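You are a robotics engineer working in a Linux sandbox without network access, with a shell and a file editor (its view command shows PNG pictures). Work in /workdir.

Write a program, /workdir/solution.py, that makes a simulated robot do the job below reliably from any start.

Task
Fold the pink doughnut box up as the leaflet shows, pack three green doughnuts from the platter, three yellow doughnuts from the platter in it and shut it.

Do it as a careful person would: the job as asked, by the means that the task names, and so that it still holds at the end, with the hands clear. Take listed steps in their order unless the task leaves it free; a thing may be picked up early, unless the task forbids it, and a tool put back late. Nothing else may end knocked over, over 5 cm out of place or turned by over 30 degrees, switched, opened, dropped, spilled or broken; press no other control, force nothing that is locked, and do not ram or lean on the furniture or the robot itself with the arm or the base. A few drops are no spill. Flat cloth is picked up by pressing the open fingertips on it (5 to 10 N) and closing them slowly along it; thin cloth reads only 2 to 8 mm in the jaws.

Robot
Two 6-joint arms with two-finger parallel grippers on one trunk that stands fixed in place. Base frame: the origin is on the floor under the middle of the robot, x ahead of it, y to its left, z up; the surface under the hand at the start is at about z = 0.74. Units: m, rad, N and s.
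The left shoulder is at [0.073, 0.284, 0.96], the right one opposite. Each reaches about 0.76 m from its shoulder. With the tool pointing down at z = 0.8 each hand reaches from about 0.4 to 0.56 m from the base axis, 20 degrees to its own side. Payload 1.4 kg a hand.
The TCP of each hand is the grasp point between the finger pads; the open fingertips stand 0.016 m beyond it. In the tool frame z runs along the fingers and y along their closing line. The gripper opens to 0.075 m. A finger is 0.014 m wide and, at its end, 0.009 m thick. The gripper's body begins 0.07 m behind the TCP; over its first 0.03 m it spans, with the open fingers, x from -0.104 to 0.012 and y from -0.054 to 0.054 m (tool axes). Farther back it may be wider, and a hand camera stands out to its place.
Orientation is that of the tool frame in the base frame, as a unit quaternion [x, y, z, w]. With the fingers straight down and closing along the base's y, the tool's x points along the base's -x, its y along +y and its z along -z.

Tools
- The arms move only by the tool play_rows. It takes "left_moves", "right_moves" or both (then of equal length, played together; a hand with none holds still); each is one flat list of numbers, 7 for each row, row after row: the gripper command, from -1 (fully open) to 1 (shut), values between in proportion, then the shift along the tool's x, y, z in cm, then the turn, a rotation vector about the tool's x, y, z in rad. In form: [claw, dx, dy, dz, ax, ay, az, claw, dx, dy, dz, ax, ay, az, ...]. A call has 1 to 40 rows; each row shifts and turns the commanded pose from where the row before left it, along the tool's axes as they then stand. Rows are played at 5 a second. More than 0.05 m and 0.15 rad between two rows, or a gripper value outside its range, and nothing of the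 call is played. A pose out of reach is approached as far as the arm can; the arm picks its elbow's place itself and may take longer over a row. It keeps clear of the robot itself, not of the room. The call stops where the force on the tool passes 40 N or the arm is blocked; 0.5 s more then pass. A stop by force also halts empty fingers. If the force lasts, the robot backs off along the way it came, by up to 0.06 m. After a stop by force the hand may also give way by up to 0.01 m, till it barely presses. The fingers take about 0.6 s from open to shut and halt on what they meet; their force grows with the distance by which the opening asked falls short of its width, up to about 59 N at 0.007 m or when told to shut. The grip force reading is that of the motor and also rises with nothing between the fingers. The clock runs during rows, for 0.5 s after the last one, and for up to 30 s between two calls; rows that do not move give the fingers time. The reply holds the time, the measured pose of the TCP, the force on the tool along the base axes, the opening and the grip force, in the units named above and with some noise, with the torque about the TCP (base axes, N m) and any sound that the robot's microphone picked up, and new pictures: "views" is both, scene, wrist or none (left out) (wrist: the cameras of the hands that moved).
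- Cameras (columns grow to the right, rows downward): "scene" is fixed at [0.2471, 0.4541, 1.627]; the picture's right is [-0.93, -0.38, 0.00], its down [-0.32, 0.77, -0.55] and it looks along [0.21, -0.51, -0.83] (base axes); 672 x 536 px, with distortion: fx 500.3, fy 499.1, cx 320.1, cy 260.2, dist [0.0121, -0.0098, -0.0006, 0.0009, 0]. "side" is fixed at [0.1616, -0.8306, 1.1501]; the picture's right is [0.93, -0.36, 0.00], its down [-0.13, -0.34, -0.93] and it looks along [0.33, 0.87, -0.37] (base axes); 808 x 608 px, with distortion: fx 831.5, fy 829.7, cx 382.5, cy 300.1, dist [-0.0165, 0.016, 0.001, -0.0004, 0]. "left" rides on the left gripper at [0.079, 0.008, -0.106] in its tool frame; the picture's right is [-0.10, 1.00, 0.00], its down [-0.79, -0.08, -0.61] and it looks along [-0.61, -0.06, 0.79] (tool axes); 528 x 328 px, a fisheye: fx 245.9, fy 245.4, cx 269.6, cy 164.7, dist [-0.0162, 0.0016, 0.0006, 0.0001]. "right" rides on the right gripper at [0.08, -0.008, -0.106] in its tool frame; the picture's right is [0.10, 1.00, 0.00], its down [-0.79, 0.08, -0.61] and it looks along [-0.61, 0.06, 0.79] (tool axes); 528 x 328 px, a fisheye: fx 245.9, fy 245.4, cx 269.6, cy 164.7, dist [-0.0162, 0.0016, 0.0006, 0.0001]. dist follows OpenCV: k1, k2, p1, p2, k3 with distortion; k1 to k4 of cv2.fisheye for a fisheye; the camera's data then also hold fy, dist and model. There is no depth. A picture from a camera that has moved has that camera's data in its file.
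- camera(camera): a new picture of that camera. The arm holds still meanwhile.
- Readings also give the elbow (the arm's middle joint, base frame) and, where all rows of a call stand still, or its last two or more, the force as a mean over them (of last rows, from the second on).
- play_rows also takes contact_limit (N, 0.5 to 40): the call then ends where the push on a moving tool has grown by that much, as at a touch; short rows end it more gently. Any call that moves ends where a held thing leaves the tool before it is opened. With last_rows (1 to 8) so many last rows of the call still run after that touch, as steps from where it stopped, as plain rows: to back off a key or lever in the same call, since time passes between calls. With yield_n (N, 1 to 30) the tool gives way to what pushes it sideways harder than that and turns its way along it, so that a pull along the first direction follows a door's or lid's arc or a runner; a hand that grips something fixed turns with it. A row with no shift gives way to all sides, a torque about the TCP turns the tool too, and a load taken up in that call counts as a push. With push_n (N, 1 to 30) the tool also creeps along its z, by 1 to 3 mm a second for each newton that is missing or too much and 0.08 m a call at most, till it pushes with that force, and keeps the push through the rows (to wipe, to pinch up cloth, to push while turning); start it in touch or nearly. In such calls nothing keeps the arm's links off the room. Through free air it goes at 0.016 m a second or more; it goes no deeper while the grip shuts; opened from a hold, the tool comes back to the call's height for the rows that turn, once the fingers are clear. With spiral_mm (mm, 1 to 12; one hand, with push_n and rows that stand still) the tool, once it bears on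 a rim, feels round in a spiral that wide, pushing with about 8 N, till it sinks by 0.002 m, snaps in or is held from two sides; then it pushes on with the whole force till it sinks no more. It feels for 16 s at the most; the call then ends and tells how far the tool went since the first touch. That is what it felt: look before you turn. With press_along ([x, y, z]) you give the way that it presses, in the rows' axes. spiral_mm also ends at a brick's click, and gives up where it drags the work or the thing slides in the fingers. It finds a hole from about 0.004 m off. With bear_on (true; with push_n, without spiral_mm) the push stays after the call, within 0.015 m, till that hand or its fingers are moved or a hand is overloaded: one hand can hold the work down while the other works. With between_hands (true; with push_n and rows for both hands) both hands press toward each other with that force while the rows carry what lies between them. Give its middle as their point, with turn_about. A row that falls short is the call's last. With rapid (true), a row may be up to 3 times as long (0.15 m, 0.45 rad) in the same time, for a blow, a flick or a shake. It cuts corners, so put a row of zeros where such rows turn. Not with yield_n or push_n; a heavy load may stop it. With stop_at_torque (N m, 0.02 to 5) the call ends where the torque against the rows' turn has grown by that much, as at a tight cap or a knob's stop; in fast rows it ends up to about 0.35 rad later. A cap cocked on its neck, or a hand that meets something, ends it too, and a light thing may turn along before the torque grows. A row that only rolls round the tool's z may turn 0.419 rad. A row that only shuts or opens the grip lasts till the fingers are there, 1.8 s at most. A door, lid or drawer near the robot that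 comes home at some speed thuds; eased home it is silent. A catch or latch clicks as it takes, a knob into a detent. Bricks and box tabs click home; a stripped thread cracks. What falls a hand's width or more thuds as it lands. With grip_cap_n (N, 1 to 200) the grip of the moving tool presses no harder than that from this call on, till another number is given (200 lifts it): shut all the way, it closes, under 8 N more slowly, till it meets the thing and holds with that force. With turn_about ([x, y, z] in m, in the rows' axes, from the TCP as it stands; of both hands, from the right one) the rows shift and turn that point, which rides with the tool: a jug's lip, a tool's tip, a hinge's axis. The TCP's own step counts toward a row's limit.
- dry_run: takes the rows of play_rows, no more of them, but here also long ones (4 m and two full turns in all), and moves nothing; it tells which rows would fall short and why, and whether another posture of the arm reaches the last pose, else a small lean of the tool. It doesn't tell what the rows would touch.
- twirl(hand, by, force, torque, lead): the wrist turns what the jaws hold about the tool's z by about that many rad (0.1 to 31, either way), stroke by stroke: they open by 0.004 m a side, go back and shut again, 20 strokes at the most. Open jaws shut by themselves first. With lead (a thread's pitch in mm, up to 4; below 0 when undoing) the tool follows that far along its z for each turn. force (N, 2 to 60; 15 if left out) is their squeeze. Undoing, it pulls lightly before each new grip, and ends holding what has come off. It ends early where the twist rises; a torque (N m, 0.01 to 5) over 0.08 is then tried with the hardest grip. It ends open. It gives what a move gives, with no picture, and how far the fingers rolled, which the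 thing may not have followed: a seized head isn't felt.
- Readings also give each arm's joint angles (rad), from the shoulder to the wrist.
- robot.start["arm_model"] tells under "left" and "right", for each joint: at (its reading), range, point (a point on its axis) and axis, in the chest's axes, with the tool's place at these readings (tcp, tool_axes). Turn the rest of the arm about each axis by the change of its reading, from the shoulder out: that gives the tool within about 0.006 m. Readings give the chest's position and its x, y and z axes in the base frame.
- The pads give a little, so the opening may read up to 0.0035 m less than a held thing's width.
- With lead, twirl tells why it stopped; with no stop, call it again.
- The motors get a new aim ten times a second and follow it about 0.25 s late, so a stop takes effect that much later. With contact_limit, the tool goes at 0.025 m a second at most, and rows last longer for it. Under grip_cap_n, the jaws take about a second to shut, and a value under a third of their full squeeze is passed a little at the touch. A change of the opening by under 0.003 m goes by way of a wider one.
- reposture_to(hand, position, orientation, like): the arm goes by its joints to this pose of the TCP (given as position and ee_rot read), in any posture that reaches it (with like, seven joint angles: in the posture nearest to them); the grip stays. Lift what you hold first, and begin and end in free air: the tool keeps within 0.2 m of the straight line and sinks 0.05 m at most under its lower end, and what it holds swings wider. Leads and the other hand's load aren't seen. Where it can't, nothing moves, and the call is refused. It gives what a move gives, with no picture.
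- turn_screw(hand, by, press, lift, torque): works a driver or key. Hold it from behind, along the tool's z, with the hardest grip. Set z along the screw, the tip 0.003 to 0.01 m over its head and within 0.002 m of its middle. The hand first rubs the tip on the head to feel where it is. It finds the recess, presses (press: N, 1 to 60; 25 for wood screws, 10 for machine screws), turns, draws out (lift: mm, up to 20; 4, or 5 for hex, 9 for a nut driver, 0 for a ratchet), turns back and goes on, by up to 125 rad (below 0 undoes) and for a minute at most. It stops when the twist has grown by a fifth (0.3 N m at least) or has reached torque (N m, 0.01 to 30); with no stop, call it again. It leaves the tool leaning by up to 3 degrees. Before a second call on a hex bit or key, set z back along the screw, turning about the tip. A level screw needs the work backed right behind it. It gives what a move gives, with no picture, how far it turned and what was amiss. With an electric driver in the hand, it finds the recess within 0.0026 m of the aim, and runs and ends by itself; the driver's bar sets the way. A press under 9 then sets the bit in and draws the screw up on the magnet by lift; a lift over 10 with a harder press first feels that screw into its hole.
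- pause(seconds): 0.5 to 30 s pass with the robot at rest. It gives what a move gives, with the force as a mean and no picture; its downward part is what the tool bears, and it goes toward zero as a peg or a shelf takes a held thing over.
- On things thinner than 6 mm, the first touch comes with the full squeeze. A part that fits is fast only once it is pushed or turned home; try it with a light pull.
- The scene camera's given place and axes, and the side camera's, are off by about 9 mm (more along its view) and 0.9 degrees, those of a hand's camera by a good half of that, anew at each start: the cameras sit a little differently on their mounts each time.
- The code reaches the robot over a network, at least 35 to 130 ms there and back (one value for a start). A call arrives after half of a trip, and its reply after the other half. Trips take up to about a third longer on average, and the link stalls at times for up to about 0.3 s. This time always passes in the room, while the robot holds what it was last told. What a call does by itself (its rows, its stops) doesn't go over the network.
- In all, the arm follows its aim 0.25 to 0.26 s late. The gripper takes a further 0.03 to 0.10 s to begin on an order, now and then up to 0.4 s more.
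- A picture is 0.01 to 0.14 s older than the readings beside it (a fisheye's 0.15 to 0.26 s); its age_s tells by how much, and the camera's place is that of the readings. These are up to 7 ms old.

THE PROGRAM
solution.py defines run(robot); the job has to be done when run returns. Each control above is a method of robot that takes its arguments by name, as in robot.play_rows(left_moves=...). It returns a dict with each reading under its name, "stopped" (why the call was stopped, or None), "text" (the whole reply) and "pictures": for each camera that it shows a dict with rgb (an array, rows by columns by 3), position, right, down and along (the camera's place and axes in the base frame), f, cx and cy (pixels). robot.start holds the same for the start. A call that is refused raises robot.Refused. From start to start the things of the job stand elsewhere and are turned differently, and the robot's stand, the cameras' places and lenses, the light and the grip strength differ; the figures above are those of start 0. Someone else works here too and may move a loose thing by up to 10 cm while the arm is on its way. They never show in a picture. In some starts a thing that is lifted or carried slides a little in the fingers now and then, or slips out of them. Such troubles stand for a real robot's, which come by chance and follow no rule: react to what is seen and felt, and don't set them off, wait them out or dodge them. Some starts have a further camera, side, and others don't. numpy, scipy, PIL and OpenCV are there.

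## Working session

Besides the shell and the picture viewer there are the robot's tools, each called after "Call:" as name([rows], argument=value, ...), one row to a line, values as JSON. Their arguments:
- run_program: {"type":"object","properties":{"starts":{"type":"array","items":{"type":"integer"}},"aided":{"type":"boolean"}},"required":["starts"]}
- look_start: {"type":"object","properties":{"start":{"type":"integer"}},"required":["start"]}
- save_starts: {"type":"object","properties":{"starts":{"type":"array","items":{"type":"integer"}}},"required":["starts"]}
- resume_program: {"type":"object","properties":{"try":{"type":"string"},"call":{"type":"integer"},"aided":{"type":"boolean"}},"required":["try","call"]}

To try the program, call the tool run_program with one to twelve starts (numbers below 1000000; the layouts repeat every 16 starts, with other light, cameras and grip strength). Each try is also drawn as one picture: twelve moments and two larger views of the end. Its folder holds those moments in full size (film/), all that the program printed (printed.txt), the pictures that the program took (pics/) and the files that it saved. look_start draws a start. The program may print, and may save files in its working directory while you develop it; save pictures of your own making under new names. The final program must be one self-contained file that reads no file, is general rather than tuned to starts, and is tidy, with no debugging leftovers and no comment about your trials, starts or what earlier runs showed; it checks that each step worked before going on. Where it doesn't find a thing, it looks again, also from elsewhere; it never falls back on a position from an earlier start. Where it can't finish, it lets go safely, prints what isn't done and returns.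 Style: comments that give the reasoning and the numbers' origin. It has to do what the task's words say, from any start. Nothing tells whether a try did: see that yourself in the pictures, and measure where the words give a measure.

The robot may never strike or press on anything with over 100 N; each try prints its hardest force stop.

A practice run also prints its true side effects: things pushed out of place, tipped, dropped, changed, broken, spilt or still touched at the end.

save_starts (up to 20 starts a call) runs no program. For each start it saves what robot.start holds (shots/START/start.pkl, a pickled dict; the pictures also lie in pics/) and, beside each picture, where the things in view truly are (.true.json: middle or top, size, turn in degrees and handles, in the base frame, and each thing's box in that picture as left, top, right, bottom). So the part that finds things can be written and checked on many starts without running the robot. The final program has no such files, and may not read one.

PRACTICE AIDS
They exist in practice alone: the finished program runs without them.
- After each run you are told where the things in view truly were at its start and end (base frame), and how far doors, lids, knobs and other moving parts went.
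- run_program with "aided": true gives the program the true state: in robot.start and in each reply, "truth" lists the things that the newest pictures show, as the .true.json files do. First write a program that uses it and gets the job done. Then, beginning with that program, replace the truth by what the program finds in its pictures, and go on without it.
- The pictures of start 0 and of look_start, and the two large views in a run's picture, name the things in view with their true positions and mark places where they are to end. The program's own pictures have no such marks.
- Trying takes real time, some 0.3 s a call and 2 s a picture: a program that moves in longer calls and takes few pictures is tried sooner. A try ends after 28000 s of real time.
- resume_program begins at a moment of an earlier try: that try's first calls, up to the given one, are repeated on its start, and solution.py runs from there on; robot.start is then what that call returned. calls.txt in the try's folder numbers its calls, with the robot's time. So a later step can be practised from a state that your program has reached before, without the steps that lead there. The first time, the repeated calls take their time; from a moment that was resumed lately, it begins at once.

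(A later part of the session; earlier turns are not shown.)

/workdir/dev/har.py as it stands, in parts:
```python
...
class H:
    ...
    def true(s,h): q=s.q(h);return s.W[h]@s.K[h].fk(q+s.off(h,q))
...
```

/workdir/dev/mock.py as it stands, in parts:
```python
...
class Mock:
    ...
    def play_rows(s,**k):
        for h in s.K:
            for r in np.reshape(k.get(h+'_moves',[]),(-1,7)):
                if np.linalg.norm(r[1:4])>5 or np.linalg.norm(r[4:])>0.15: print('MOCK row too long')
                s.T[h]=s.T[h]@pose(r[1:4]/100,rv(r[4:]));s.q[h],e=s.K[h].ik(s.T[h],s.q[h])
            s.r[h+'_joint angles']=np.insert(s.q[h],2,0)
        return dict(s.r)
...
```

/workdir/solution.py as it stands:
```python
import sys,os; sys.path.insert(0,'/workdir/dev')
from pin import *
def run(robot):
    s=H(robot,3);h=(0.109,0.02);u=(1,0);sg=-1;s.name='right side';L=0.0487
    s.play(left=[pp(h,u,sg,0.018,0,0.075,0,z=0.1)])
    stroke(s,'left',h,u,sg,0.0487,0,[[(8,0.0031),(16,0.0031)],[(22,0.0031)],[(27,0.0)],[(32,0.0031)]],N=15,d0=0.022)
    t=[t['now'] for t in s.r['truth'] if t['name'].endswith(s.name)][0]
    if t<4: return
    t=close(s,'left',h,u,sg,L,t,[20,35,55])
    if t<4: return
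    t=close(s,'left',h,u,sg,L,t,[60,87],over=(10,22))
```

View /workdir/view/a.png

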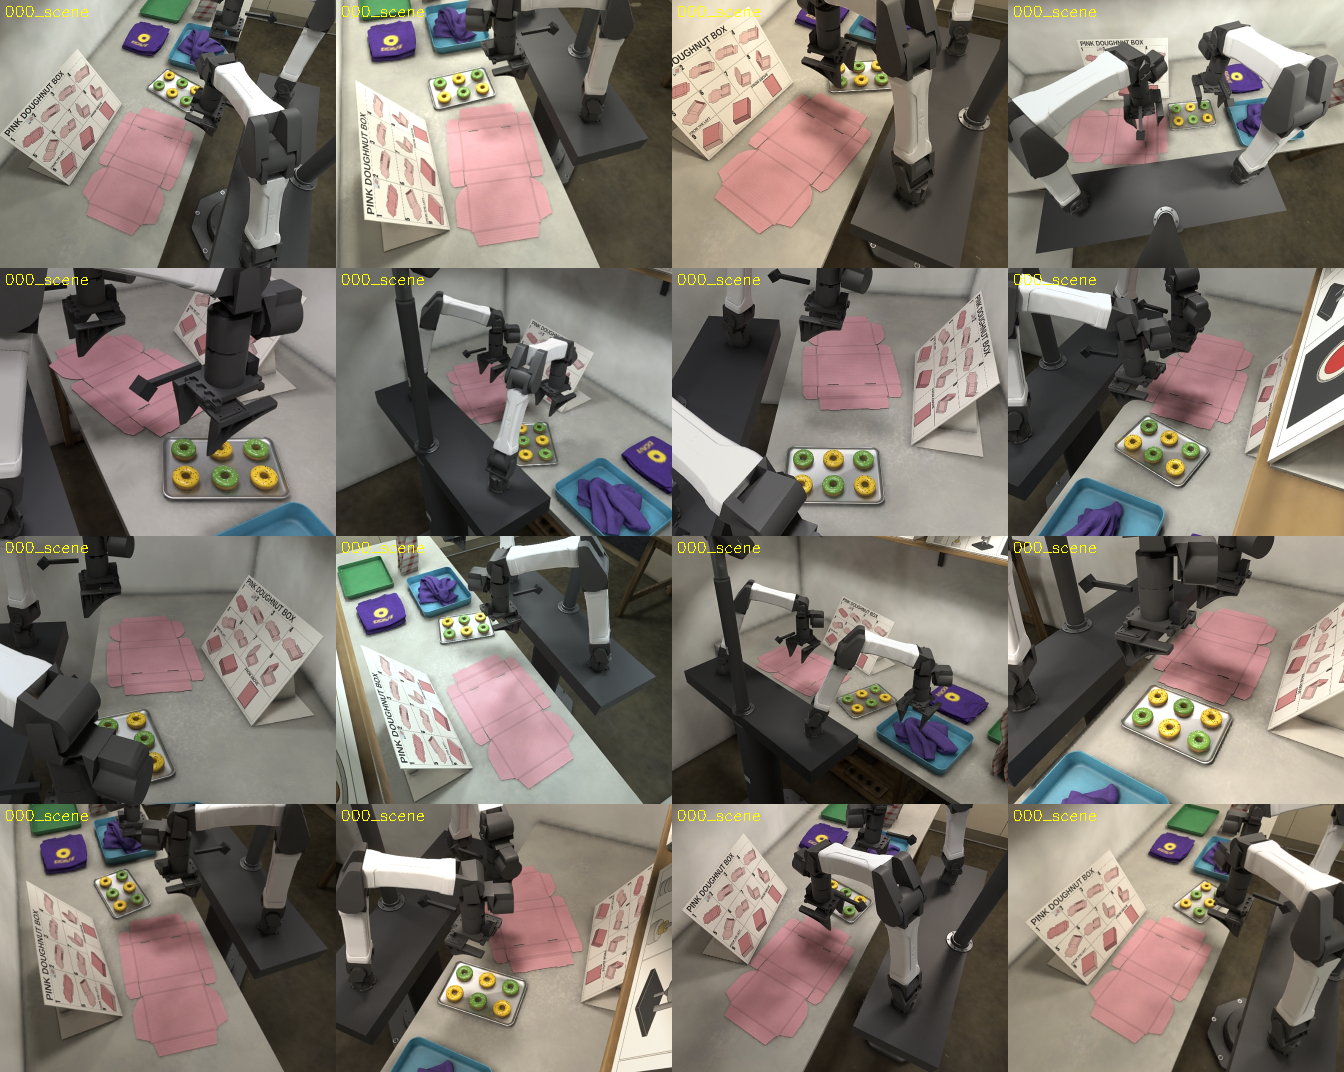

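```bash
mkdir -p /workdir/src; cd /workdir/src; cat > a_geom.py <<'E'
import cv2
import numpy as np
from scipy.ndimage import map_coordinates

TABLE = 0.74  # height of the table top, as given; refined when the arms are calibrated
UP = np.array([0.0, 0.0, 1.0])


class Failed(Exception):
    """A step could not be done; the text says which."""


# ----------------------------------------------------------------------------- geometry

def rot(v):
    return cv2.Rodrigues(np.asarray(v, float))[0]


def rotvec(R):
    return cv2.Rodrigues(np.ascontiguousarray(R))[0].ravel()


def pose(p=(0, 0, 0), R=np.eye(3)):
    T = np.eye(4)
    T[:3, :3], T[:3, 3] = R, p
    return T


def inv(T):
    return pose(-T[:3, :3].T @ T[:3, 3], T[:3, :3].T)


def nudge(x):
    """Pose from a shift and a rotation vector."""
    return pose(x[:3], rot(x[3:6]))


def on_table(x, y, yaw, z=0.0):
    return pose((x, y, z), rot((0, 0, yaw)))


def apply(T, P):
    return np.asarray(P, float) @ T[:3, :3].T + T[:3, 3]


def unit(v):
    return v / (np.linalg.norm(v, axis=-1, keepdims=True) + 1e-12)


def turn_about(point, axis, angle):
    R = rot(np.asarray(axis) * angle)
    return pose(point - R @ point, R)


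def blend(A, B, t):
    R = A[:3, :3] @ rot(t * rotvec(A[:3, :3].T @ B[:3, :3]))
    return pose(A[:3, 3] + t * (B[:3, 3] - A[:3, 3]), R)


def hand_down(yaw=0.0, lean=0.0, towards=0.0):
    """Fingers down, turned by yaw, then pointing `lean` off the vertical to the heading `towards` (degrees).
    At yaw 0 the hand camera looks along +x and the jaws close along y."""
    yaw, lean, towards = np.radians([yaw, lean, towards])
    return rot(lean * np.array([np.sin(towards), -np.cos(towards), 0])) @ rot((0, 0, yaw)) @ np.diag([-1.0, 1, -1])


def placed(p, R, point=(0, 0, 0.015)):
    """Tool pose that puts `point` of the tool (by default the fingertips' middle) at p."""
    return pose(np.asarray(p, float) - R @ np.asarray(point, float), R)


def jacobian(f, x, step=1e-5):
    r = f(x)
    return r, np.array([(f(x + step * e) - r) / step for e in np.eye(len(x))]).T


E
cat > b_box.py <<'E'
# ----------------------------------------------------------------------------- the box
# Box frame: origin on the table under the middle of the bottom, y towards the lid, x to the far side.
# All sizes were measured on pictures of the flat blank. The card is 3 mm thick and hinges at half of that.

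CARD = 0.003


def mirrored(half):
    return half + [(-x, y) for x, y in half[::-1]]


def panel_table():
    """name: (parent, a point of the hinge, direction from the hinge out along the panel, outline)."""
    table = {
        "bottom": (None, (0, 0), (0, 1), mirrored([(0.109, -0.082), (0.109, 0.081)])),
        "front wall": ("bottom", (0, -0.082), (0, -1), mirrored([(0.108, -0.131), (0.108, -0.082)])),
        "wall top": ("front wall", (0, -0.131), (0, -1), mirrored([(0.106, -0.138), (0.107, -0.131)])),
        "inner wall": ("wall top", (0, -0.138), (0, -1), mirrored([(0.1032, -0.1832), (0.106, -0.138)])),
        "back wall": ("bottom", (0, 0.081), (0, 1), mirrored([(0.108, 0.081), (0.108, 0.131)])),
        "lid": ("back wall", (0, 0.131), (0, 1), mirrored([(0.104, 0.131), (0.104, 0.283)])),
        "lid flap": ("lid", (0, 0.283), (0, 1), mirrored([(0.1003, 0.283), (0.0879, 0.3255)])),
    }
    ear = [(0.110, 0.079), (0.155, 0.079), (0.155, 0.1178), (0.1455, 0.1364), (0.110, 0.1364)]
    wing = [(0.104, 0.133), (0.1161, 0.1404), (0.127, 0.1515), (0.1367, 0.1657), (0.1453, 0.1833),
            (0.1453, 0.2622), (0.104, 0.2787)]
    side = [(0.109, -0.078), (0.1577, -0.078), (0.1577, 0.078), (0.109, 0.078)]
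    for name, sx in (("far", 1), ("near", -1)):
        table[name + " side"] = ("bottom", (sx * 0.109, 0), (sx, 0), [(sx * x, y) for x, y in side[::sx]])
        table[name + " wing"] = ("lid", (sx * 0.104, 0.22), (sx, 0), [(sx * x, y) for x, y in wing[::sx]])
        for end, sy in (("front", -1), ("back", 1)):
            table[f"{name} {end} ear"] = (name + " side", (sx * 0.132, sy * 0.079), (0, sy),
                                          [(sx * x, sy * y) for x, y in ear[::sx * sy]])
    return table


class Panel:
    def __init__(self, parent, hinge, out, outline):
        self.parent = parent
        self.hinge = np.array([*hinge, CARD / 2])
        self.out = np.array([*out, 0.0])
        self.axis = np.cross(self.out, UP)  # a positive turn about it raises the panel
        self.outline = np.array([(x, y, CARD / 2) for x, y in outline])  # anticlockwise
        self.normals = unit(np.cross(np.roll(self.outline, -1, 0) - self.outline, UP))
        self.length = ((self.outline - self.hinge) @ self.out).max()
        # Points for the edge search, every 6 mm, leaving out the corners.
        points, normals = [], []
        for a, b, n in zip(self.outline, np.roll(self.outline, -1, 0), self.normals):
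            size = np.linalg.norm(b - a)
            count = int((size - 0.006) / 0.006)
            for k in range(count):
                points.append(a + (b - a) * (0.003 + (k + 0.5) / count * (size - 0.006)) / size)
                normals.append(n)
        self.points, self.point_normals = np.array(points), np.array(normals)


PANELS = {name: Panel(*entry) for name, entry in panel_table().items()}
HINGES = [name for name in PANELS if name != "bottom"]


class Box:
    """What is known of the box: its place on the table and each crease's angle (degrees, 0 = flat)."""

    def __init__(self, place, z=TABLE):
        self.place = np.array(place, float)  # x, y, yaw
        self.z = z
        self.angle = dict.fromkeys(HINGES, 0.0)

    def copy(self):
        twin = Box(self.place, self.z)
        twin.angle = dict(self.angle)
        return twin

    @property
    def T(self):
        return on_table(*self.place, self.z)

    def frames(self):
        """For each panel the pose that carries its points from the flat blank to the world."""
        frames = {"bottom": self.T}
        for name in HINGES:
            p = PANELS[name]
            frames[name] = frames[p.parent] @ turn_about(p.hinge, p.axis, np.radians(self.angle[name]))
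        return frames


def first_hit(frames, eye, rays):
    """Distance along each ray to the nearest panel (inf if none) and that panel's index."""
    best, which = np.full(len(rays), np.inf), np.full(len(rays), -1)
    for k, (name, p) in enumerate(PANELS.items()):
        back = inv(frames[name])
        o, d = apply(back, eye), rays @ back[:3, :3].T
        t = (CARD / 2 - o[2]) / np.where(np.abs(d[:, 2]) < 1e-9, 1e-9, d[:, 2])
        inside = ((o + t[:, None] * d) @ p.normals.T - (p.outline * p.normals).sum(1)).max(1) < 0.0005
        hit = inside & (t > 0) & (t < best)
        best[hit], which[hit] = t[hit], k
    return best, which


E
cat > c_view.py <<'E'
# ----------------------------------------------------------------------------- pictures

class View:
    """One picture with its lens and the camera's pose T (columns: right, down, along, place)."""

    def __init__(self, picture):
        self.rgb = np.asarray(picture["rgb"])
        self.T = pose(picture["position"], np.array([picture[k] for k in ("right", "down", "along")]).T)
        self.focal = np.array([picture["f"], picture.get("fy", picture["f"])])
        self.centre = np.array([picture["cx"], picture["cy"]])
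        self.dist = np.array(picture.get("dist", [0] * 5), float)
        self.fisheye = picture.get("model") == "fisheye"
        smooth = cv2.GaussianBlur(self.rgb.astype(np.float32), (0, 0), 0.7)
        self.light = smooth.mean(2)
        # Red against green tells the card from the grey table whatever the brightness.
        self.pink = (smooth[..., 0] - smooth[..., 1]) / (smooth[..., 0] + smooth[..., 1] + 30)
        self.smooth = smooth

    def project(self, P, T=None):
        T = self.T if T is None else T
        x, y, z = np.moveaxis((P - T[:3, 3]) @ T[:3, :3], -1, 0)
        k = self.dist
        if self.fisheye:
            r = np.hypot(x, y) + 1e-12
            t = np.arctan2(r, z)
            scale = t * np.polyval([*k[3::-1], 1], t * t) / r
            u, v = x * scale, y * scale
        else:
            a, b = x / np.maximum(z, 1e-3), y / np.maximum(z, 1e-3)
            r2 = np.minimum(a * a + b * b, 1.5)
            scale = 1 + r2 * (k[0] + r2 * (k[1] + r2 * k[4]))
            u = a * scale + 2 * k[2] * a * b + k[3] * (r2 + 2 * a * a)
            v = b * scale + k[2] * (r2 + 2 * b * b) + 2 * k[3] * a * b
        return np.stack([u, v], -1) * self.focal + self.centre

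    def rays(self, uv, T=None):
        T = self.T if T is None else T
        p = (np.asarray(uv, float) - self.centre) / self.focal
        r = np.linalg.norm(p, axis=-1, keepdims=True) + 1e-12
        if self.fisheye:
            t = r
            for _ in range(3):
                t = r / np.polyval([*self.dist[3::-1], 1], t * t)
            d = np.concatenate([p / r * np.sin(t), np.cos(t)], -1)
        else:
            d = np.concatenate([p / (1 + r * r * (self.dist[0] + r * r * self.dist[1])), np.ones_like(r)], -1)
        return unit(d) @ T[:3, :3].T

    @staticmethod
    def sample(image, uv, outside=0.0):
        return map_coordinates(image, [uv[..., 1], uv[..., 0]], order=1, cval=outside)

    def fingertips(self, expected):
        """Pixel of each dark finger's end near where it is expected, or NaN where the ground is too dark."""
        found = np.full((2, 2), np.nan)
        grey = self.rgb.astype(np.float32).mean(2)
        for i, (u, v) in enumerate(expected.astype(int) - 18):
            patch = cv2.resize(grey[v:v + 48, u:u + 36], None, fx=4, fy=4, interpolation=cv2.INTER_CUBIC)
            dark, bright = np.percentile(patch, [3, 60])
            if bright - dark < 35:
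                continue
            _, labels, stats, _ = cv2.connectedComponentsWithStats((patch < (dark + bright) / 2).astype(np.uint8))
            rows, cols = np.nonzero(labels == 1 + stats[1:, cv2.CC_STAT_AREA].argmax())
            if rows.min() > 2:
                found[i] = u + (cols[rows < rows.min() + 4].mean() + 0.5) / 4 - 0.5, v + rows.min() / 4 - 0.5
        return found


def card_mask(view):
    """+1 where the picture shows pink card, -1 where it shows something else, 0 where it is too dark to tell."""
    r, g, b = np.moveaxis(view.smooth, -1, 0)
    lit = view.light > 0.33 * np.percentile(view.light, 80)
    grey = np.median(view.pink[lit & (view.pink < np.percentile(view.pink[lit], 50))])
    # Icing and dough are reddish too, but lack blue.
    card = (view.pink > grey + 0.07) & (b > 0.72 * g)
    return np.where(lit, np.where(card, 1.0, -1.0), 0.0).astype(np.float32)


def find_blank(view, z=TABLE):
    """Place of the flat blank, by sliding its outline over the picture as seen from above, and the match (0..1)."""
    cell, half = 0.005, 72
    xs, ys = np.arange(-0.15, 1.0, cell), np.arange(-0.5, 0.95, cell)
    ground = np.stack([*np.meshgrid(xs, ys, indexing="ij"), np.full((len(xs), len(ys)), z)], -1)
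    seen = view.sample(card_mask(view), view.project(ground)).astype(np.float32)
    best = (-1.0, None)
    for yaw in np.radians(np.arange(-180, 180, 4)):
        shape = np.zeros((2 * half + 1,) * 2, np.uint8)
        for p in PANELS.values():
            cv2.fillPoly(shape, [np.round(apply(on_table(0, 0, yaw), p.outline)[:, 1::-1] / cell + half).astype(int)], 1)
        rim = cv2.dilate(shape, np.ones((9, 9), np.uint8)) - shape
        score = cv2.matchTemplate(seen, shape / np.float32(2 * shape.sum()) - rim / np.float32(2 * rim.sum()), cv2.TM_CCORR)
        i, j = np.unravel_index(score.argmax(), score.shape)
        if score[i, j] > best[0]:
            best = (float(score[i, j]), (xs[i + half], ys[j + half], yaw))
    return best[1], best[0]


class Outline:
    """The stretches of the box's edges that a camera should see against the background, and where it does."""

    def __init__(self, view, T, box, reach):
        frames, eye = box.frames(), T[:3, 3]
        names, local, world, outward = [], [], [], []
        for name, p in PANELS.items():
            # The colour ends at the rim of whichever face is turned to the camera.
            face = np.sign(apply(inv(frames[name]), eye)[2] - CARD / 2)
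            points = p.points + UP * face * CARD / 3
            names += [name] * len(points)
            local.append(points)
            world.append(apply(frames[name], points))
            outward.append(p.point_normals @ frames[name][:3, :3].T)
        local, world, outward = map(np.concatenate, (local, world, outward))
        along = np.concatenate([np.cross(frames[n][:3, 2], p.point_normals @ frames[n][:3, :3].T) for n, p in PANELS.items()])
        uv = view.project(world, T)
        tangent = unit(view.project(world + 0.001 * along, T) - uv)
        normal = np.c_[tangent[:, 1], -tangent[:, 0]]
        normal *= np.sign(((view.project(world + 0.001 * outward, T) - uv) * normal).sum(1))[:, None]
        free = [np.isinf(first_hit(frames, eye, view.rays(uv + k * normal, T))[0]) for k in (-4, 4)]
        size = np.array(view.rgb.shape[1::-1])
        keep = ~free[0] & free[1] & (uv > 4).all(1) & (uv < size - 5).all(1)
        uv, normal = uv[keep], normal[keep]

        steps = np.arange(-reach - 3, reach + 3.01, 0.5)
        line = uv[:, None] + normal[:, None] * steps[None, :, None]
        pink, light = view.sample(view.pink, line, np.nan), view.sample(view.light, line)
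        drop = np.nan_to_num(pink[:, :-6] - pink[:, 6:])
        dark = 0.33 * np.percentile(view.light, 80)  # fingers and arms
        drop[np.minimum(light[:, :-6], light[:, 6:]) < dark] = 0
        k, i = np.clip(drop.argmax(1), 1, drop.shape[1] - 2), np.arange(len(uv))
        a, b, c = drop[i, k - 1], drop[i, k], drop[i, k + 1]
        offset = steps[k + 3] + 0.5 * np.clip(0.5 * (a - c) / np.minimum(a - 2 * b + c, -1e-6), -1, 1)
        found = (b > 0.04) & (light[i, np.minimum(k + 9, len(steps) - 1)] > dark)
        self.expected = int((light[:, len(steps) // 2 - 6:len(steps) // 2 + 7].min(1) > dark).sum())
        self.view, self.normal = view, normal[found]
        self.uv = (uv + normal * offset[:, None])[found]
        self.local, self.names = local[keep][found], np.array(names)[keep][found]
        self.groups = {name: self.names == name for name in set(self.names)}

    def misfit(self, T, frames):
        """Pixels by which each stretch of the model lies off the edge found."""
        world = np.empty_like(self.local)
        for name, members in self.groups.items():
            world[members] = apply(frames[name], self.local[members])
        return ((self.view.project(world, T) - self.uv) * self.normal).sum(1)


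def locate_camera(view, box, reaches):
    """Camera pose that lays the box's outline on the picture, its covariance, and the share of the outline met."""
    T, frames = view.T, box.frames()
    for reach in reaches:
        outline = Outline(view, T, box, reach)
        if len(outline.uv) < 25:
            return T, None, 0.0
        for _ in range(3):
            r, J = jacobian(lambda x: outline.misfit(T @ nudge(x), frames), np.zeros(6))
            w = 1 / (1 + (r / (0.15 * reach)) ** 2)
            normal = J.T @ (J * w[:, None])
            T = T @ nudge(-np.linalg.solve(normal + np.diag([1e4] * 3 + [1e3] * 3) * reach / 3, J.T @ (w * r)))
    # Neighbouring edge points err together, hence a whole pixel of doubt for each.
    return T, np.linalg.inv(normal + 1e-3 * np.eye(6)), (np.abs(r) < 1).sum() / max(outline.expected, 1)


E
cat > d_arm.py <<'E'
# ----------------------------------------------------------------------------- the arms

JOINTS = [0, 1, 3, 4, 5, 6]  # the third reading is a dummy
# N m per rad of lag, and the lag (rad) that dry friction leaves, both measured by pressing on the table.
STIFFNESS = np.array([80.0, 80, 80, 10, 10, 10])
FRICTION = np.array([0.004, 0.013, 0.011, 0.008, 0.007, 0.006])
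OPEN = 0.075
# What calibration may find, as typical value and spread: 6 zero offsets of the joints (rad),
# their give under load (rad per N m), and shift and turn of the camera on its mount.
TYPICAL = np.r_[np.zeros(6), 0, 0.0015, 0.0005, 0.005, 0.005, 0, np.zeros(6)]
SPREAD = np.r_[[0.04] * 6, 1e-5, 0.0006, 0.0006, 0.003, 0.003, 1e-5, [0.004] * 3, [0.006] * 3]


class Step:
    """A pose for the tool, with the opening to ask for and a force (N) to exert at a point, in the world's axes."""

    def __init__(self, T, width=None, force=(0, 0, 0), point=None):
        self.T, self.width = T, width
        force = np.asarray(force, float)
        lever = np.zeros(3) if point is None else point - T[:3, 3]
        self.wrench = np.r_[force, np.cross(lever, force)]


class Arm:
    def __init__(self, hand, start):
        self.hand = hand
        model, chest = start["arm_model"][hand], np.array(start["chest position"])
        self.zero, self.range = np.array(model["at"])[JOINTS], np.array(model["range"])[JOINTS]
        self.points, self.axes = np.array(model["point"])[JOINTS] + chest, unit(np.array(model["axis"])[JOINTS])
        U, _, V = np.linalg.svd(np.array(model["tool_axes"]).T)
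        self.home = pose(np.array(model["tcp"]) + chest, U @ V)
        self.mount = inv(self.home) @ View(start["pictures"][hand]).T
        self.fitted = TYPICAL.copy()
        self.asked = OPEN
        self.read(start)
        self.restart()

    def read(self, reply):
        self.q = np.array(reply[self.hand + "_joint angles"])[JOINTS]
        self.width, self.squeeze = reply[self.hand + "_grip_width"], reply[self.hand + "_grasp_force"]

    def restart(self):
        """After a stop the robot commands the pose that the arm has."""
        self.aim, self.command = self.q.copy(), self.q.copy()
        self.lead, self.wrench = np.zeros(6), np.zeros(6)

    def chain(self, q):
        """Tool pose, and a point and the axis of each joint, as the motors reckon them."""
        T, points, axes = np.eye(4), np.empty((6, 3)), np.empty((6, 3))
        for i in range(6):
            points[i], axes[i] = T[:3, :3] @ self.points[i] + T[:3, 3], T[:3, :3] @ self.axes[i]
            T = T @ turn_about(self.points[i], self.axes[i], q[i] - self.zero[i])
        return T @ self.home, points, axes

    def torques(self, q, wrench):
        T, points, axes = self.chain(q)
        return np.cross(axes, T[:3, 3] - points) @ wrench[:3] + axes @ wrench[3:]

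    def weight(self, q):
        """Gravity's torque on the joints, from rough masses of the links (kg)."""
        T, P, A = self.chain(q)
        centres = np.array([(P[1] + P[2]) / 2, (P[2] + P[3]) / 2, (P[3] + P[4]) / 2, P[5], P[5] + 0.05 * T[:3, 2]])
        masses = np.triu(np.ones((6, 5)), -1) * [1.2, 1.0, 0.45, 0.4, 0.7]
        moments = masses @ centres - masses.sum(1)[:, None] * P
        return -9.81 * (moments[:, 1] * A[:, 0] - moments[:, 0] * A[:, 1])

    def error(self, q, wrench=np.zeros(6), fitted=None):
        """What the joints' true angles differ by from their readings."""
        fitted = self.fitted if fitted is None else fitted
        return fitted[:6] + fitted[6:12] * (self.weight(q) - self.torques(q, wrench))

    def pose(self, q=None):
        """Where the tool truly is now, or would be at the readings q."""
        q = self.q if q is None else q
        return self.chain(q + self.error(q, self.wrench))[0]

    def camera(self, q):
        return self.pose(q) @ self.mount @ nudge(self.fitted[12:])

    def solve(self, T, q=None, wrench=np.zeros(6)):
        """Readings at which the tool truly has the pose T, and the miss (m) left by the joints' limits."""
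        q = self.guess(T) if q is None else q
        low, high = self.range[:, 0] + 0.02, self.range[:, 1] - 0.02
        for i in range(25):
            if i < 3 or i % 4 == 0:
                error = self.error(q, wrench)
            now, points, axes = self.chain(q + error)
            miss = np.r_[T[:3, 3] - now[:3, 3], 0.2 * rotvec(T[:3, :3] @ now[:3, :3].T)]
            if np.linalg.norm(miss) < 5e-5:
                break
            J = np.r_[np.cross(axes, now[:3, 3] - points).T, 0.2 * axes.T]
            change = np.linalg.solve(J.T @ J + 1e-4 * np.eye(6), J.T @ miss)
            J[:, ((q <= low) & (change < 0)) | ((q >= high) & (change > 0))] = 0
            change = np.linalg.solve(J.T @ J + 1e-4 * np.eye(6), J.T @ miss)
            q = np.clip(q + change * min(1, 0.4 / (np.abs(change).max() + 1e-9)), low, high)
        return q, np.linalg.norm(miss)

    def guess(self, T):
        """An elbow-up posture that faces the pose, to start the solver from."""
        heading = np.arctan2(*(T[:3, 3] - 0.15 * T[:3, 2] - self.points[0])[1::-1])
        q = np.array([-heading, 0.7, 1.2, 1.1, np.pi / 2, 0.0])
        level = self.chain(q)[0]
        q[5] = np.clip(np.arctan2(level[:3, 1] @ T[:3, 0], level[:3, 0] @ T[:3, 0]) * (self.axes[5] @ self.home[:3, 2]),
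                       *self.range[5])
        return q

    def row(self, q, wrench):
        """The row that leads the joints to q. They are springs with friction, so the command runs ahead."""
        self.lead = np.clip(self.lead + 3 * (q - self.aim), -FRICTION, FRICTION)
        command = q + self.lead + self.torques(q, wrench) / STIFFNESS
        command = np.clip(command, self.range[:, 0] + 0.004, self.range[:, 1] - 0.004)
        rows, before = [], self.chain(self.command)[0]
        after = self.chain(command)[0]
        change = inv(before) @ after
        count = int(max(np.linalg.norm(change[:3, 3]) / 0.049, np.linalg.norm(rotvec(change[:3, :3])) / 0.148)) + 1
        for k in range(count):
            change = inv(blend(before, after, k / count)) @ blend(before, after, (k + 1) / count)
            rows.append([1 - 2 * self.asked / OPEN, *(100 * change[:3, 3]), *rotvec(change[:3, :3])])
        self.aim, self.command, self.wrench = q, command, wrench
        return rows

    def rows_to(self, q):
        """Rows for a move through free air, straight in the joints, so that none meets its limit."""
        begin, A, B = self.aim, self.chain(self.aim)[0], self.chain(q)[0]
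        count = int(max(np.linalg.norm(A[:3, 3] - B[:3, 3]) / 0.035, np.linalg.norm(rotvec(A[:3, :3].T @ B[:3, :3])) / 0.12,
                        np.abs(q - begin).max() / 0.14)) + 1
        return [r for k in range(count) for r in self.row(begin + (q - begin) * (k + 1) / count, np.zeros(6))]

    def rows_along(self, steps, pace):
        """Rows through the steps in straight lines, `pace` metres a row."""
        rows, A = [], self.pose(self.aim)
        for step in steps:
            before = self.wrench
            count = int(max(np.linalg.norm(step.T[:3, 3] - A[:3, 3]) / pace, np.linalg.norm(step.wrench - before) / 5,
                            np.linalg.norm(rotvec(A[:3, :3].T @ step.T[:3, :3])) / 0.12)) + 1
            # The opening changes in one go, since a change under 3 mm would loosen the jaws on the way.
            if step.width is not None:
                self.asked = float(np.clip(step.width, 0, OPEN))
            for k in range(1, count + 1):
                wrench = before + (step.wrench - before) * k / count
                rows += self.row(self.solve(blend(A, step.T, k / count), self.aim, wrench)[0], wrench)
            A = step.T
        return rows

    def force(self):
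        """Force on the fingertips, reckoned from how far the joints lag behind their command."""
        T, points, axes = self.chain(self.q)
        doubt = np.array([0.5, 1.2, 1.2, 0.08, 0.08, 0.07])  # N m of friction
        J = np.cross(axes, apply(T, (0, 0, 0.015)) - points)
        return np.linalg.lstsq(J / doubt[:, None], (self.q - self.command) * STIFFNESS / doubt, rcond=None)[0]


E
cat > e_rig.py <<'E'
# ----------------------------------------------------------------------------- the robot as a whole

class Rig:
    """Both arms with their cameras, and what is known of the box."""

    def __init__(self, robot):
        self.robot, self.reply = robot, robot.start
        self.left, self.right = Arm("left", robot.start), Arm("right", robot.start)
        self.box = None

    def send(self, rows, rest=1, picture=False, **options):
        """Play rows (per arm), then stand still for `rest` rows. True if all of them were played."""
        count = max(len(r) for r in rows.values()) + rest
        for arm, own in rows.items():
            own += [[1 - 2 * arm.asked / OPEN] + [0] * 6] * (count - len(own))
        for first in range(0, count, 40):
            moves = {arm.hand + "_moves": [float(x) for row in own[first:first + 40] for x in row] for arm, own in rows.items()}
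            self.reply = self.robot.play_rows(**moves, views="wrist" if picture and first + 40 >= count else "none", **options)
            self.left.read(self.reply)
            self.right.read(self.reply)
            if self.reply["stopped"] or "as far as the arm can" in self.reply["text"]:
                for arm in rows:
                    arm.restart()
                return False
        return True

    def move(self, arm, steps, pace=0.02, **options):
        return self.send({arm: arm.rows_along(steps, pace)}, **options)

    def swing(self, arm, *postures, **options):
        return self.send({arm: [row for q in postures for row in arm.rows_to(q)]}, **options)

    def view(self, arm):
        """A hand camera's picture, with the camera where calibration puts it."""
        pictures = self.reply.get("pictures") or {}
        if arm.hand not in pictures:
            pictures = self.robot.camera(camera=arm.hand)["pictures"]
        view = View(pictures[arm.hand])
        view.T, view.arm, view.q, view.width = arm.camera(arm.q), arm, arm.q.copy(), arm.width
        return view

    # ---- calibration

    def calibrate(self):
        """Find the blank and use it as a target: its outline tells where a hand camera truly is."""
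        left, right = self.left, self.right
        self.park = {left: left.solve(placed((0.27, 0.30, 0.94), hand_down(0)))[0],
                     right: right.solve(placed((0.27, -0.32, 0.94), hand_down(0)))[0]}
        self.send({arm: arm.rows_to(q) for arm, q in self.park.items()})
        self.sightings = []
        for y in (0.2, 0.35, 0.05):
            self.swing(left, left.solve(placed((0.27, y, 0.95), hand_down(0)))[0], rest=2, picture=True)
            view = self.view(left)
            place, match = find_blank(view)
            if match > 0.4:
                self.box = Box(place)
                if self.sight(view, (30, 20, 12, 8, 5, 3, 3)):
                    break
        else:
            raise Failed("the flat box was not found")
        # Heading of the camera, distance and height of the fingertips from the spot looked at, lean and its heading.
        for arm, plan in ((left, ((60, 0.10, 0.15, 20, 120), (100, 0.12, 0.10, 0, 0), (10, 0.05, 0.08, 30, 0),
                                  (-50, 0.10, 0.14, 25, -120), (-85, 0.14, 0.10, 0, 0), (-20, -0.03, 0.12, 10, 30))),
                          (right, ((70, 0.27, 0.17, 5, 40), (110, 0.20, 0.10, 30, 130), (50, 0.20, 0.12, 30, 10),
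                                   (90, 0.16, 0.08, 10, 50)))):
            for heading, distance, height, lean, towards in plan:
                spot = apply(self.box.T, (0, 0.06 if arm is left else 0, height))
                p = spot - distance * np.array([np.cos(np.radians(heading)), np.sin(np.radians(heading)), 0])
                offset = p[:2] - arm.points[0, :2]
                p[:2] = arm.points[0, :2] + unit(offset) * np.clip(np.linalg.norm(offset), 0.24, 0.46)
                p[0] = np.clip(p[0], 0.27, self.box.place[0] + 0.06)
                self.swing(arm, arm.solve(placed(p, hand_down(heading, lean, towards)))[0], rest=2, picture=True)
                self.sight(self.view(arm), (30, 20, 12, 8, 5, 3, 3))
            self.swing(arm, self.park[arm])

    def sight(self, view, reaches):
        """Add a picture of the flat blank to the calibration and fit that anew."""
        T, doubt, share = locate_camera(view, self.box, reaches)
        if share < 0.6:
            place, match = find_blank(view, self.box.z)
            trial = Box(place, self.box.z)
            T, doubt, share = locate_camera(view, trial, reaches)
            T = self.box.T @ inv(trial.T) @ T
        if share < 0.6:
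            return False
        arm = view.arm
        tips = np.array([(0.0059, side * (view.width / 2 + 0.0016), 0.0149) for side in (-1, 1)])  # their visible ends
        seen = view.fingertips(view.project(tips, arm.mount))
        # The arm model itself is good to about a millimetre and 0.2 degrees.
        weight = np.linalg.cholesky(np.linalg.inv(doubt + np.diag([0.0007] * 3 + [0.003] * 3) ** 2)).T
        self.sightings.append((view, inv(self.box.T) @ T, weight, arm.weight(view.q), tips, seen))
        arms = (self.left, self.right)

        def misfit(x):
            fitted = {a: TYPICAL + SPREAD * x[4 + 18 * k:22 + 18 * k] for k, a in enumerate(arms)}
            blank, out = on_table(*x[:3], TABLE + 0.003 * x[3]), [x[3:]]
            for v, measured, w, load, ends, pixels in self.sightings:
                f = fitted[v.arm]
                mount = v.arm.mount @ nudge(f[12:])
                off = inv(blank @ measured) @ v.arm.chain(v.q + f[:6] + f[6:12] * load)[0] @ mount
                out += [w @ np.r_[off[:3, 3], rotvec(off[:3, :3])], np.nan_to_num(v.project(ends, mount) - pixels).ravel() / 0.7]
            return np.concatenate(out)

        x = np.r_[self.box.place, (self.box.z - TABLE) / 0.003, np.concatenate([(a.fitted - TYPICAL) / SPREAD for a in arms])]
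        for softness in (100, 10, 3, 2):
            r, J = jacobian(misfit, x)
            w = 1 / (1 + (r / softness) ** 2)
            x = x - np.linalg.solve(J.T @ (J * w[:, None]), J.T @ (w * r))
        self.box.place, self.box.z = x[:3], TABLE + 0.003 * x[3]
        for k, a in enumerate(arms):
            a.fitted = TYPICAL + SPREAD * x[4 + 18 * k:22 + 18 * k]
        self.residual = misfit(x)[37:].reshape(-1, 10)
        return True


E
cat > ../dev/dbg.py <<'E'
import pickle,os,time
np.set_printoptions(precision=3,suppress=True,linewidth=170)
NAMES={'left side':'near side','right side':'far side','left front ear':'near front ear','right front ear':'far front ear','left back ear':'near back ear','right back ear':'far back ear','left lid wing':'near wing','right lid wing':'far wing'}
def ini(n): return ''.join(w[0] for w in n.split()) if n!='lid' else 'lid'
def truth(g,reply=None):
    out={}
    for t in (reply or g.reply).get('truth',[]):
        n=t['name'].replace('pink doughnut box ','');n=NAMES.get(n,n)
        if 'now' in t: out[n]=t['now']
        if n=='pink doughnut box': out['box']=(t['centre'],t['yaw'],t['tilt'])
    return out
def mm(v): return str((np.array(v)*1e3).round().astype(int).tolist()).replace(' ','')
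def log(g,tag,*arms):
    o=f'{g.robot.n} {tag}';B=inv(g.box.T)
    for a in arms:
        T=B@a.pose();D=B@a.pose(a.aim);tip=apply(T,(0,0,0.015))
        o+=f" {a.hand[0]}{mm(tip)} e{mm(tip-apply(D,(0,0,0.015)))} r{mm(np.degrees(rotvec(T[:3,:3]@D[:3,:3].T))/1e3)} F{mm(B[:3,:3]@a.force()/1e3)} w{a.width*1e3:.1f} g{a.squeeze:.0f}"
    t=truth(g)
    if 'box' in t: o+=f" box{mm(apply(B,t['box'][0]))}y{t['box'][1]-np.degrees(g.box.place[2]):.0f}t{t['box'][2]}"
    o+=''.join(f' {ini(k)}={v:.0f}' for k,v in t.items() if k!='box' and abs(v)>1)
    print(o)
class Spy:
    def __init__(s,robot,n=0): s.r=robot;s.n=n;s.start=robot.start;s.Refused=robot.Refused;s.g=None
    def __getattr__(s,k):
        f=getattr(s.r,k)
        def call(**kw):
            r=f(**kw);s.n+=1
            for l in r['text'].split('\n'):
                if l and not l.startswith(('stops so','clock','left_','right_','chest','head','left joints allow','right joints allow','camera','picture')): print('  TXT',s.n,l[:170])
            return r
        return call
def save(g,name=None):
    r=g.robot;g.robot=None;s=g.__dict__.pop('sightings',None);rep=g.reply;g.reply=None
    def plain(o): return {k:v for k,v in o.__dict__.items()}
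    pickle.dump(dict(n=r.n,left=plain(g.left),right=plain(g.right),box=plain(g.box),park=(g.park[g.left],g.park[g.right]),rest={k:v for k,v in g.__dict__.items() if k not in('left','right','box','park','robot','reply') and isinstance(v,(int,float,str,np.ndarray,list,tuple,dict,type(None)))}),open(f'state{r.n}.pkl','wb'))
    g.robot=r;g.reply=rep
    if s is not None: g.sightings=s
    print('saved',r.n,name or '')
def restore(cls,robot,run,n):
    d=pickle.load(open(f'/workdir/runs/{run}/state{n}.pkl','rb'));g=cls.__new__(cls);g.__dict__.update(d['rest'])
    g.robot=Spy(robot,n);g.reply=robot.start
    for h in('left','right'):
        a=Arm.__new__(Arm);a.__dict__.update(d[h]);setattr(g,h,a)
        if robot.start.get(h+'_joint angles'): a.read(robot.start)
    g.box=Box.__new__(Box);g.box.__dict__.update(d['box']);g.park={g.left:d['park'][0],g.right:d['park'][1]}
    return g
E
cat > ../build.sh <<'E'
#!/bin/bash
# build.sh exp.py -> solution.py with debug helpers ; build.sh -> final
cd /workdir
if [ -n "$1" ]; then cat src/[a-y]_*.py dev/dbg.py $1 > solution.py; else cat src/[a-z]_*.py > solution.py; fi
python3 -m py_compile solution.py
E
chmod +x ../build.sh; mkdir -p ../exp; cat > ../exp/cal.py <<'E'
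def run(robot):
    g=Rig(Spy(robot));t=time.process_time()
    g.calibrate();save(g)
    print('cpu',time.process_time()-t,'box',g.box.place[:2],np.degrees(g.box.place[2]),g.box.z,len(g.sightings))
    for a in(g.left,g.right): print(a.fitted[:6],a.fitted[7:11]*10,a.fitted[12:]*1e3)
    print(np.abs(g.residual[:,:6]).max(1).round(1),np.abs(g.residual[:,6:]).max(1).round(1))
E
cd ..; ./build.sh exp/cal.py; cat > dev/t2.py <<'E'
import sys,runpy,pickle,json,time
S=runpy.run_path('/workdir/solution.py');globals().update(S)
for n in range(16):
    st=pickle.load(open(f'/workdir/shots/{n}/start.pkl','rb'));b=json.load(open(f'/workdir/shots/{n}/pics/000_left.true.json'))['things'][0]
    v=View(st['pictures']['left']);t=time.time();p,m=find_blank(v);t1=time.time();T,d,sh=locate_camera(v,Box(p),(30,20,12,8,5,3,3))
    a=Arm('left',st);q,e=a.solve(placed((0.27,0.2,0.95),hand_down(0)));q2,e2=a.solve(placed((0.3,0.1,0.85),hand_down(100)))
    print(n,np.array(p[:2]),round(np.degrees(p[2])),round(m,2),b['centre'],b.get('yaw'),round(sh,2),round(t1-t,2),round(time.time()-t1,2),round(e,4),round(e2,4))
print(q,q2)
E
python3 dev/t2.py
```

```text
0 [0.47  0.055] 4 0.72 [0.498, 0.026, 0.741] -1.0 0.95 0.51 0.27 0.0 0.042
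1 [0.4  0.27] -8 0.7 [0.381, 0.263, 0.741] -7.0 0.92 0.5 0.28 0.0 0.042
2 [0.41 0.18] -8 0.68 [0.403, 0.178, 0.741] -12.0 0.92 0.46 0.16 0.0 0.0419
3 [0.34  0.135] -8 0.79 [0.355, 0.124, 0.741] -8.0 0.92 0.32 0.16 0.0 0.042
4 [0.45  0.075] 20 0.69 [0.452, 0.09, 0.741] 17.0 0.97 0.32 0.16 0.0 0.042
5 [0.405 0.25 ] -16 0.67 [0.394, 0.25, 0.741] -16.0 0.92 0.32 0.16 0.0 0.042
6 [0.405 0.345] 16 0.69 [0.411, 0.333, 0.741] 7.0 0.92 0.32 0.16 0.0 0.042
7 [0.4  0.18] 4 0.8 [0.395, 0.204, 0.741] 2.0 0.93 0.31 0.16 0.0 0.0419
8 [0.47 0.31] -4 0.8 [0.456, 0.349, 0.741] 4.0 0.93 0.32 0.16 0.0 0.0419
9 [0.385 0.175] 8 0.87 [0.399, 0.183, 0.741] 3.0 0.93 0.37 0.17 0.0 0.042
10 [0.43 0.1 ] 4 0.79 [0.44, 0.125, 0.741] 3.0 0.96 0.32 0.16 0.0 0.0419
11 [0.355 0.17 ] 0 0.76 [0.334, 0.189, 0.741] 0.0 0.9 0.32 0.15 0.0 0.0419
12 [0.405 0.235] -4 0.85 [0.399, 0.234, 0.741] -7.0 0.93 0.32 0.16 0.0 0.042
13 [0.405 0.17 ] 32 0.74 [0.398, 0.18, 0.741] 34.0 0.92 0.32 0.16 0.0 0.0418
14 [0.445 0.26 ] -4 0.62 [0.449, 0.243, 0.741] -5.0 0.9 0.33 0.17 0.0 0.0421
15 [0.51  0.135] 0 0.8 [0.499, 0.125, 0.741] -4.0 0.96 0.34 0.17 0.0 0.0419
[ 0.375 -0.002  1.876  1.257  1.571  0.375] [0.454 0.154 2.137 0.846 1.484 2.039]
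```

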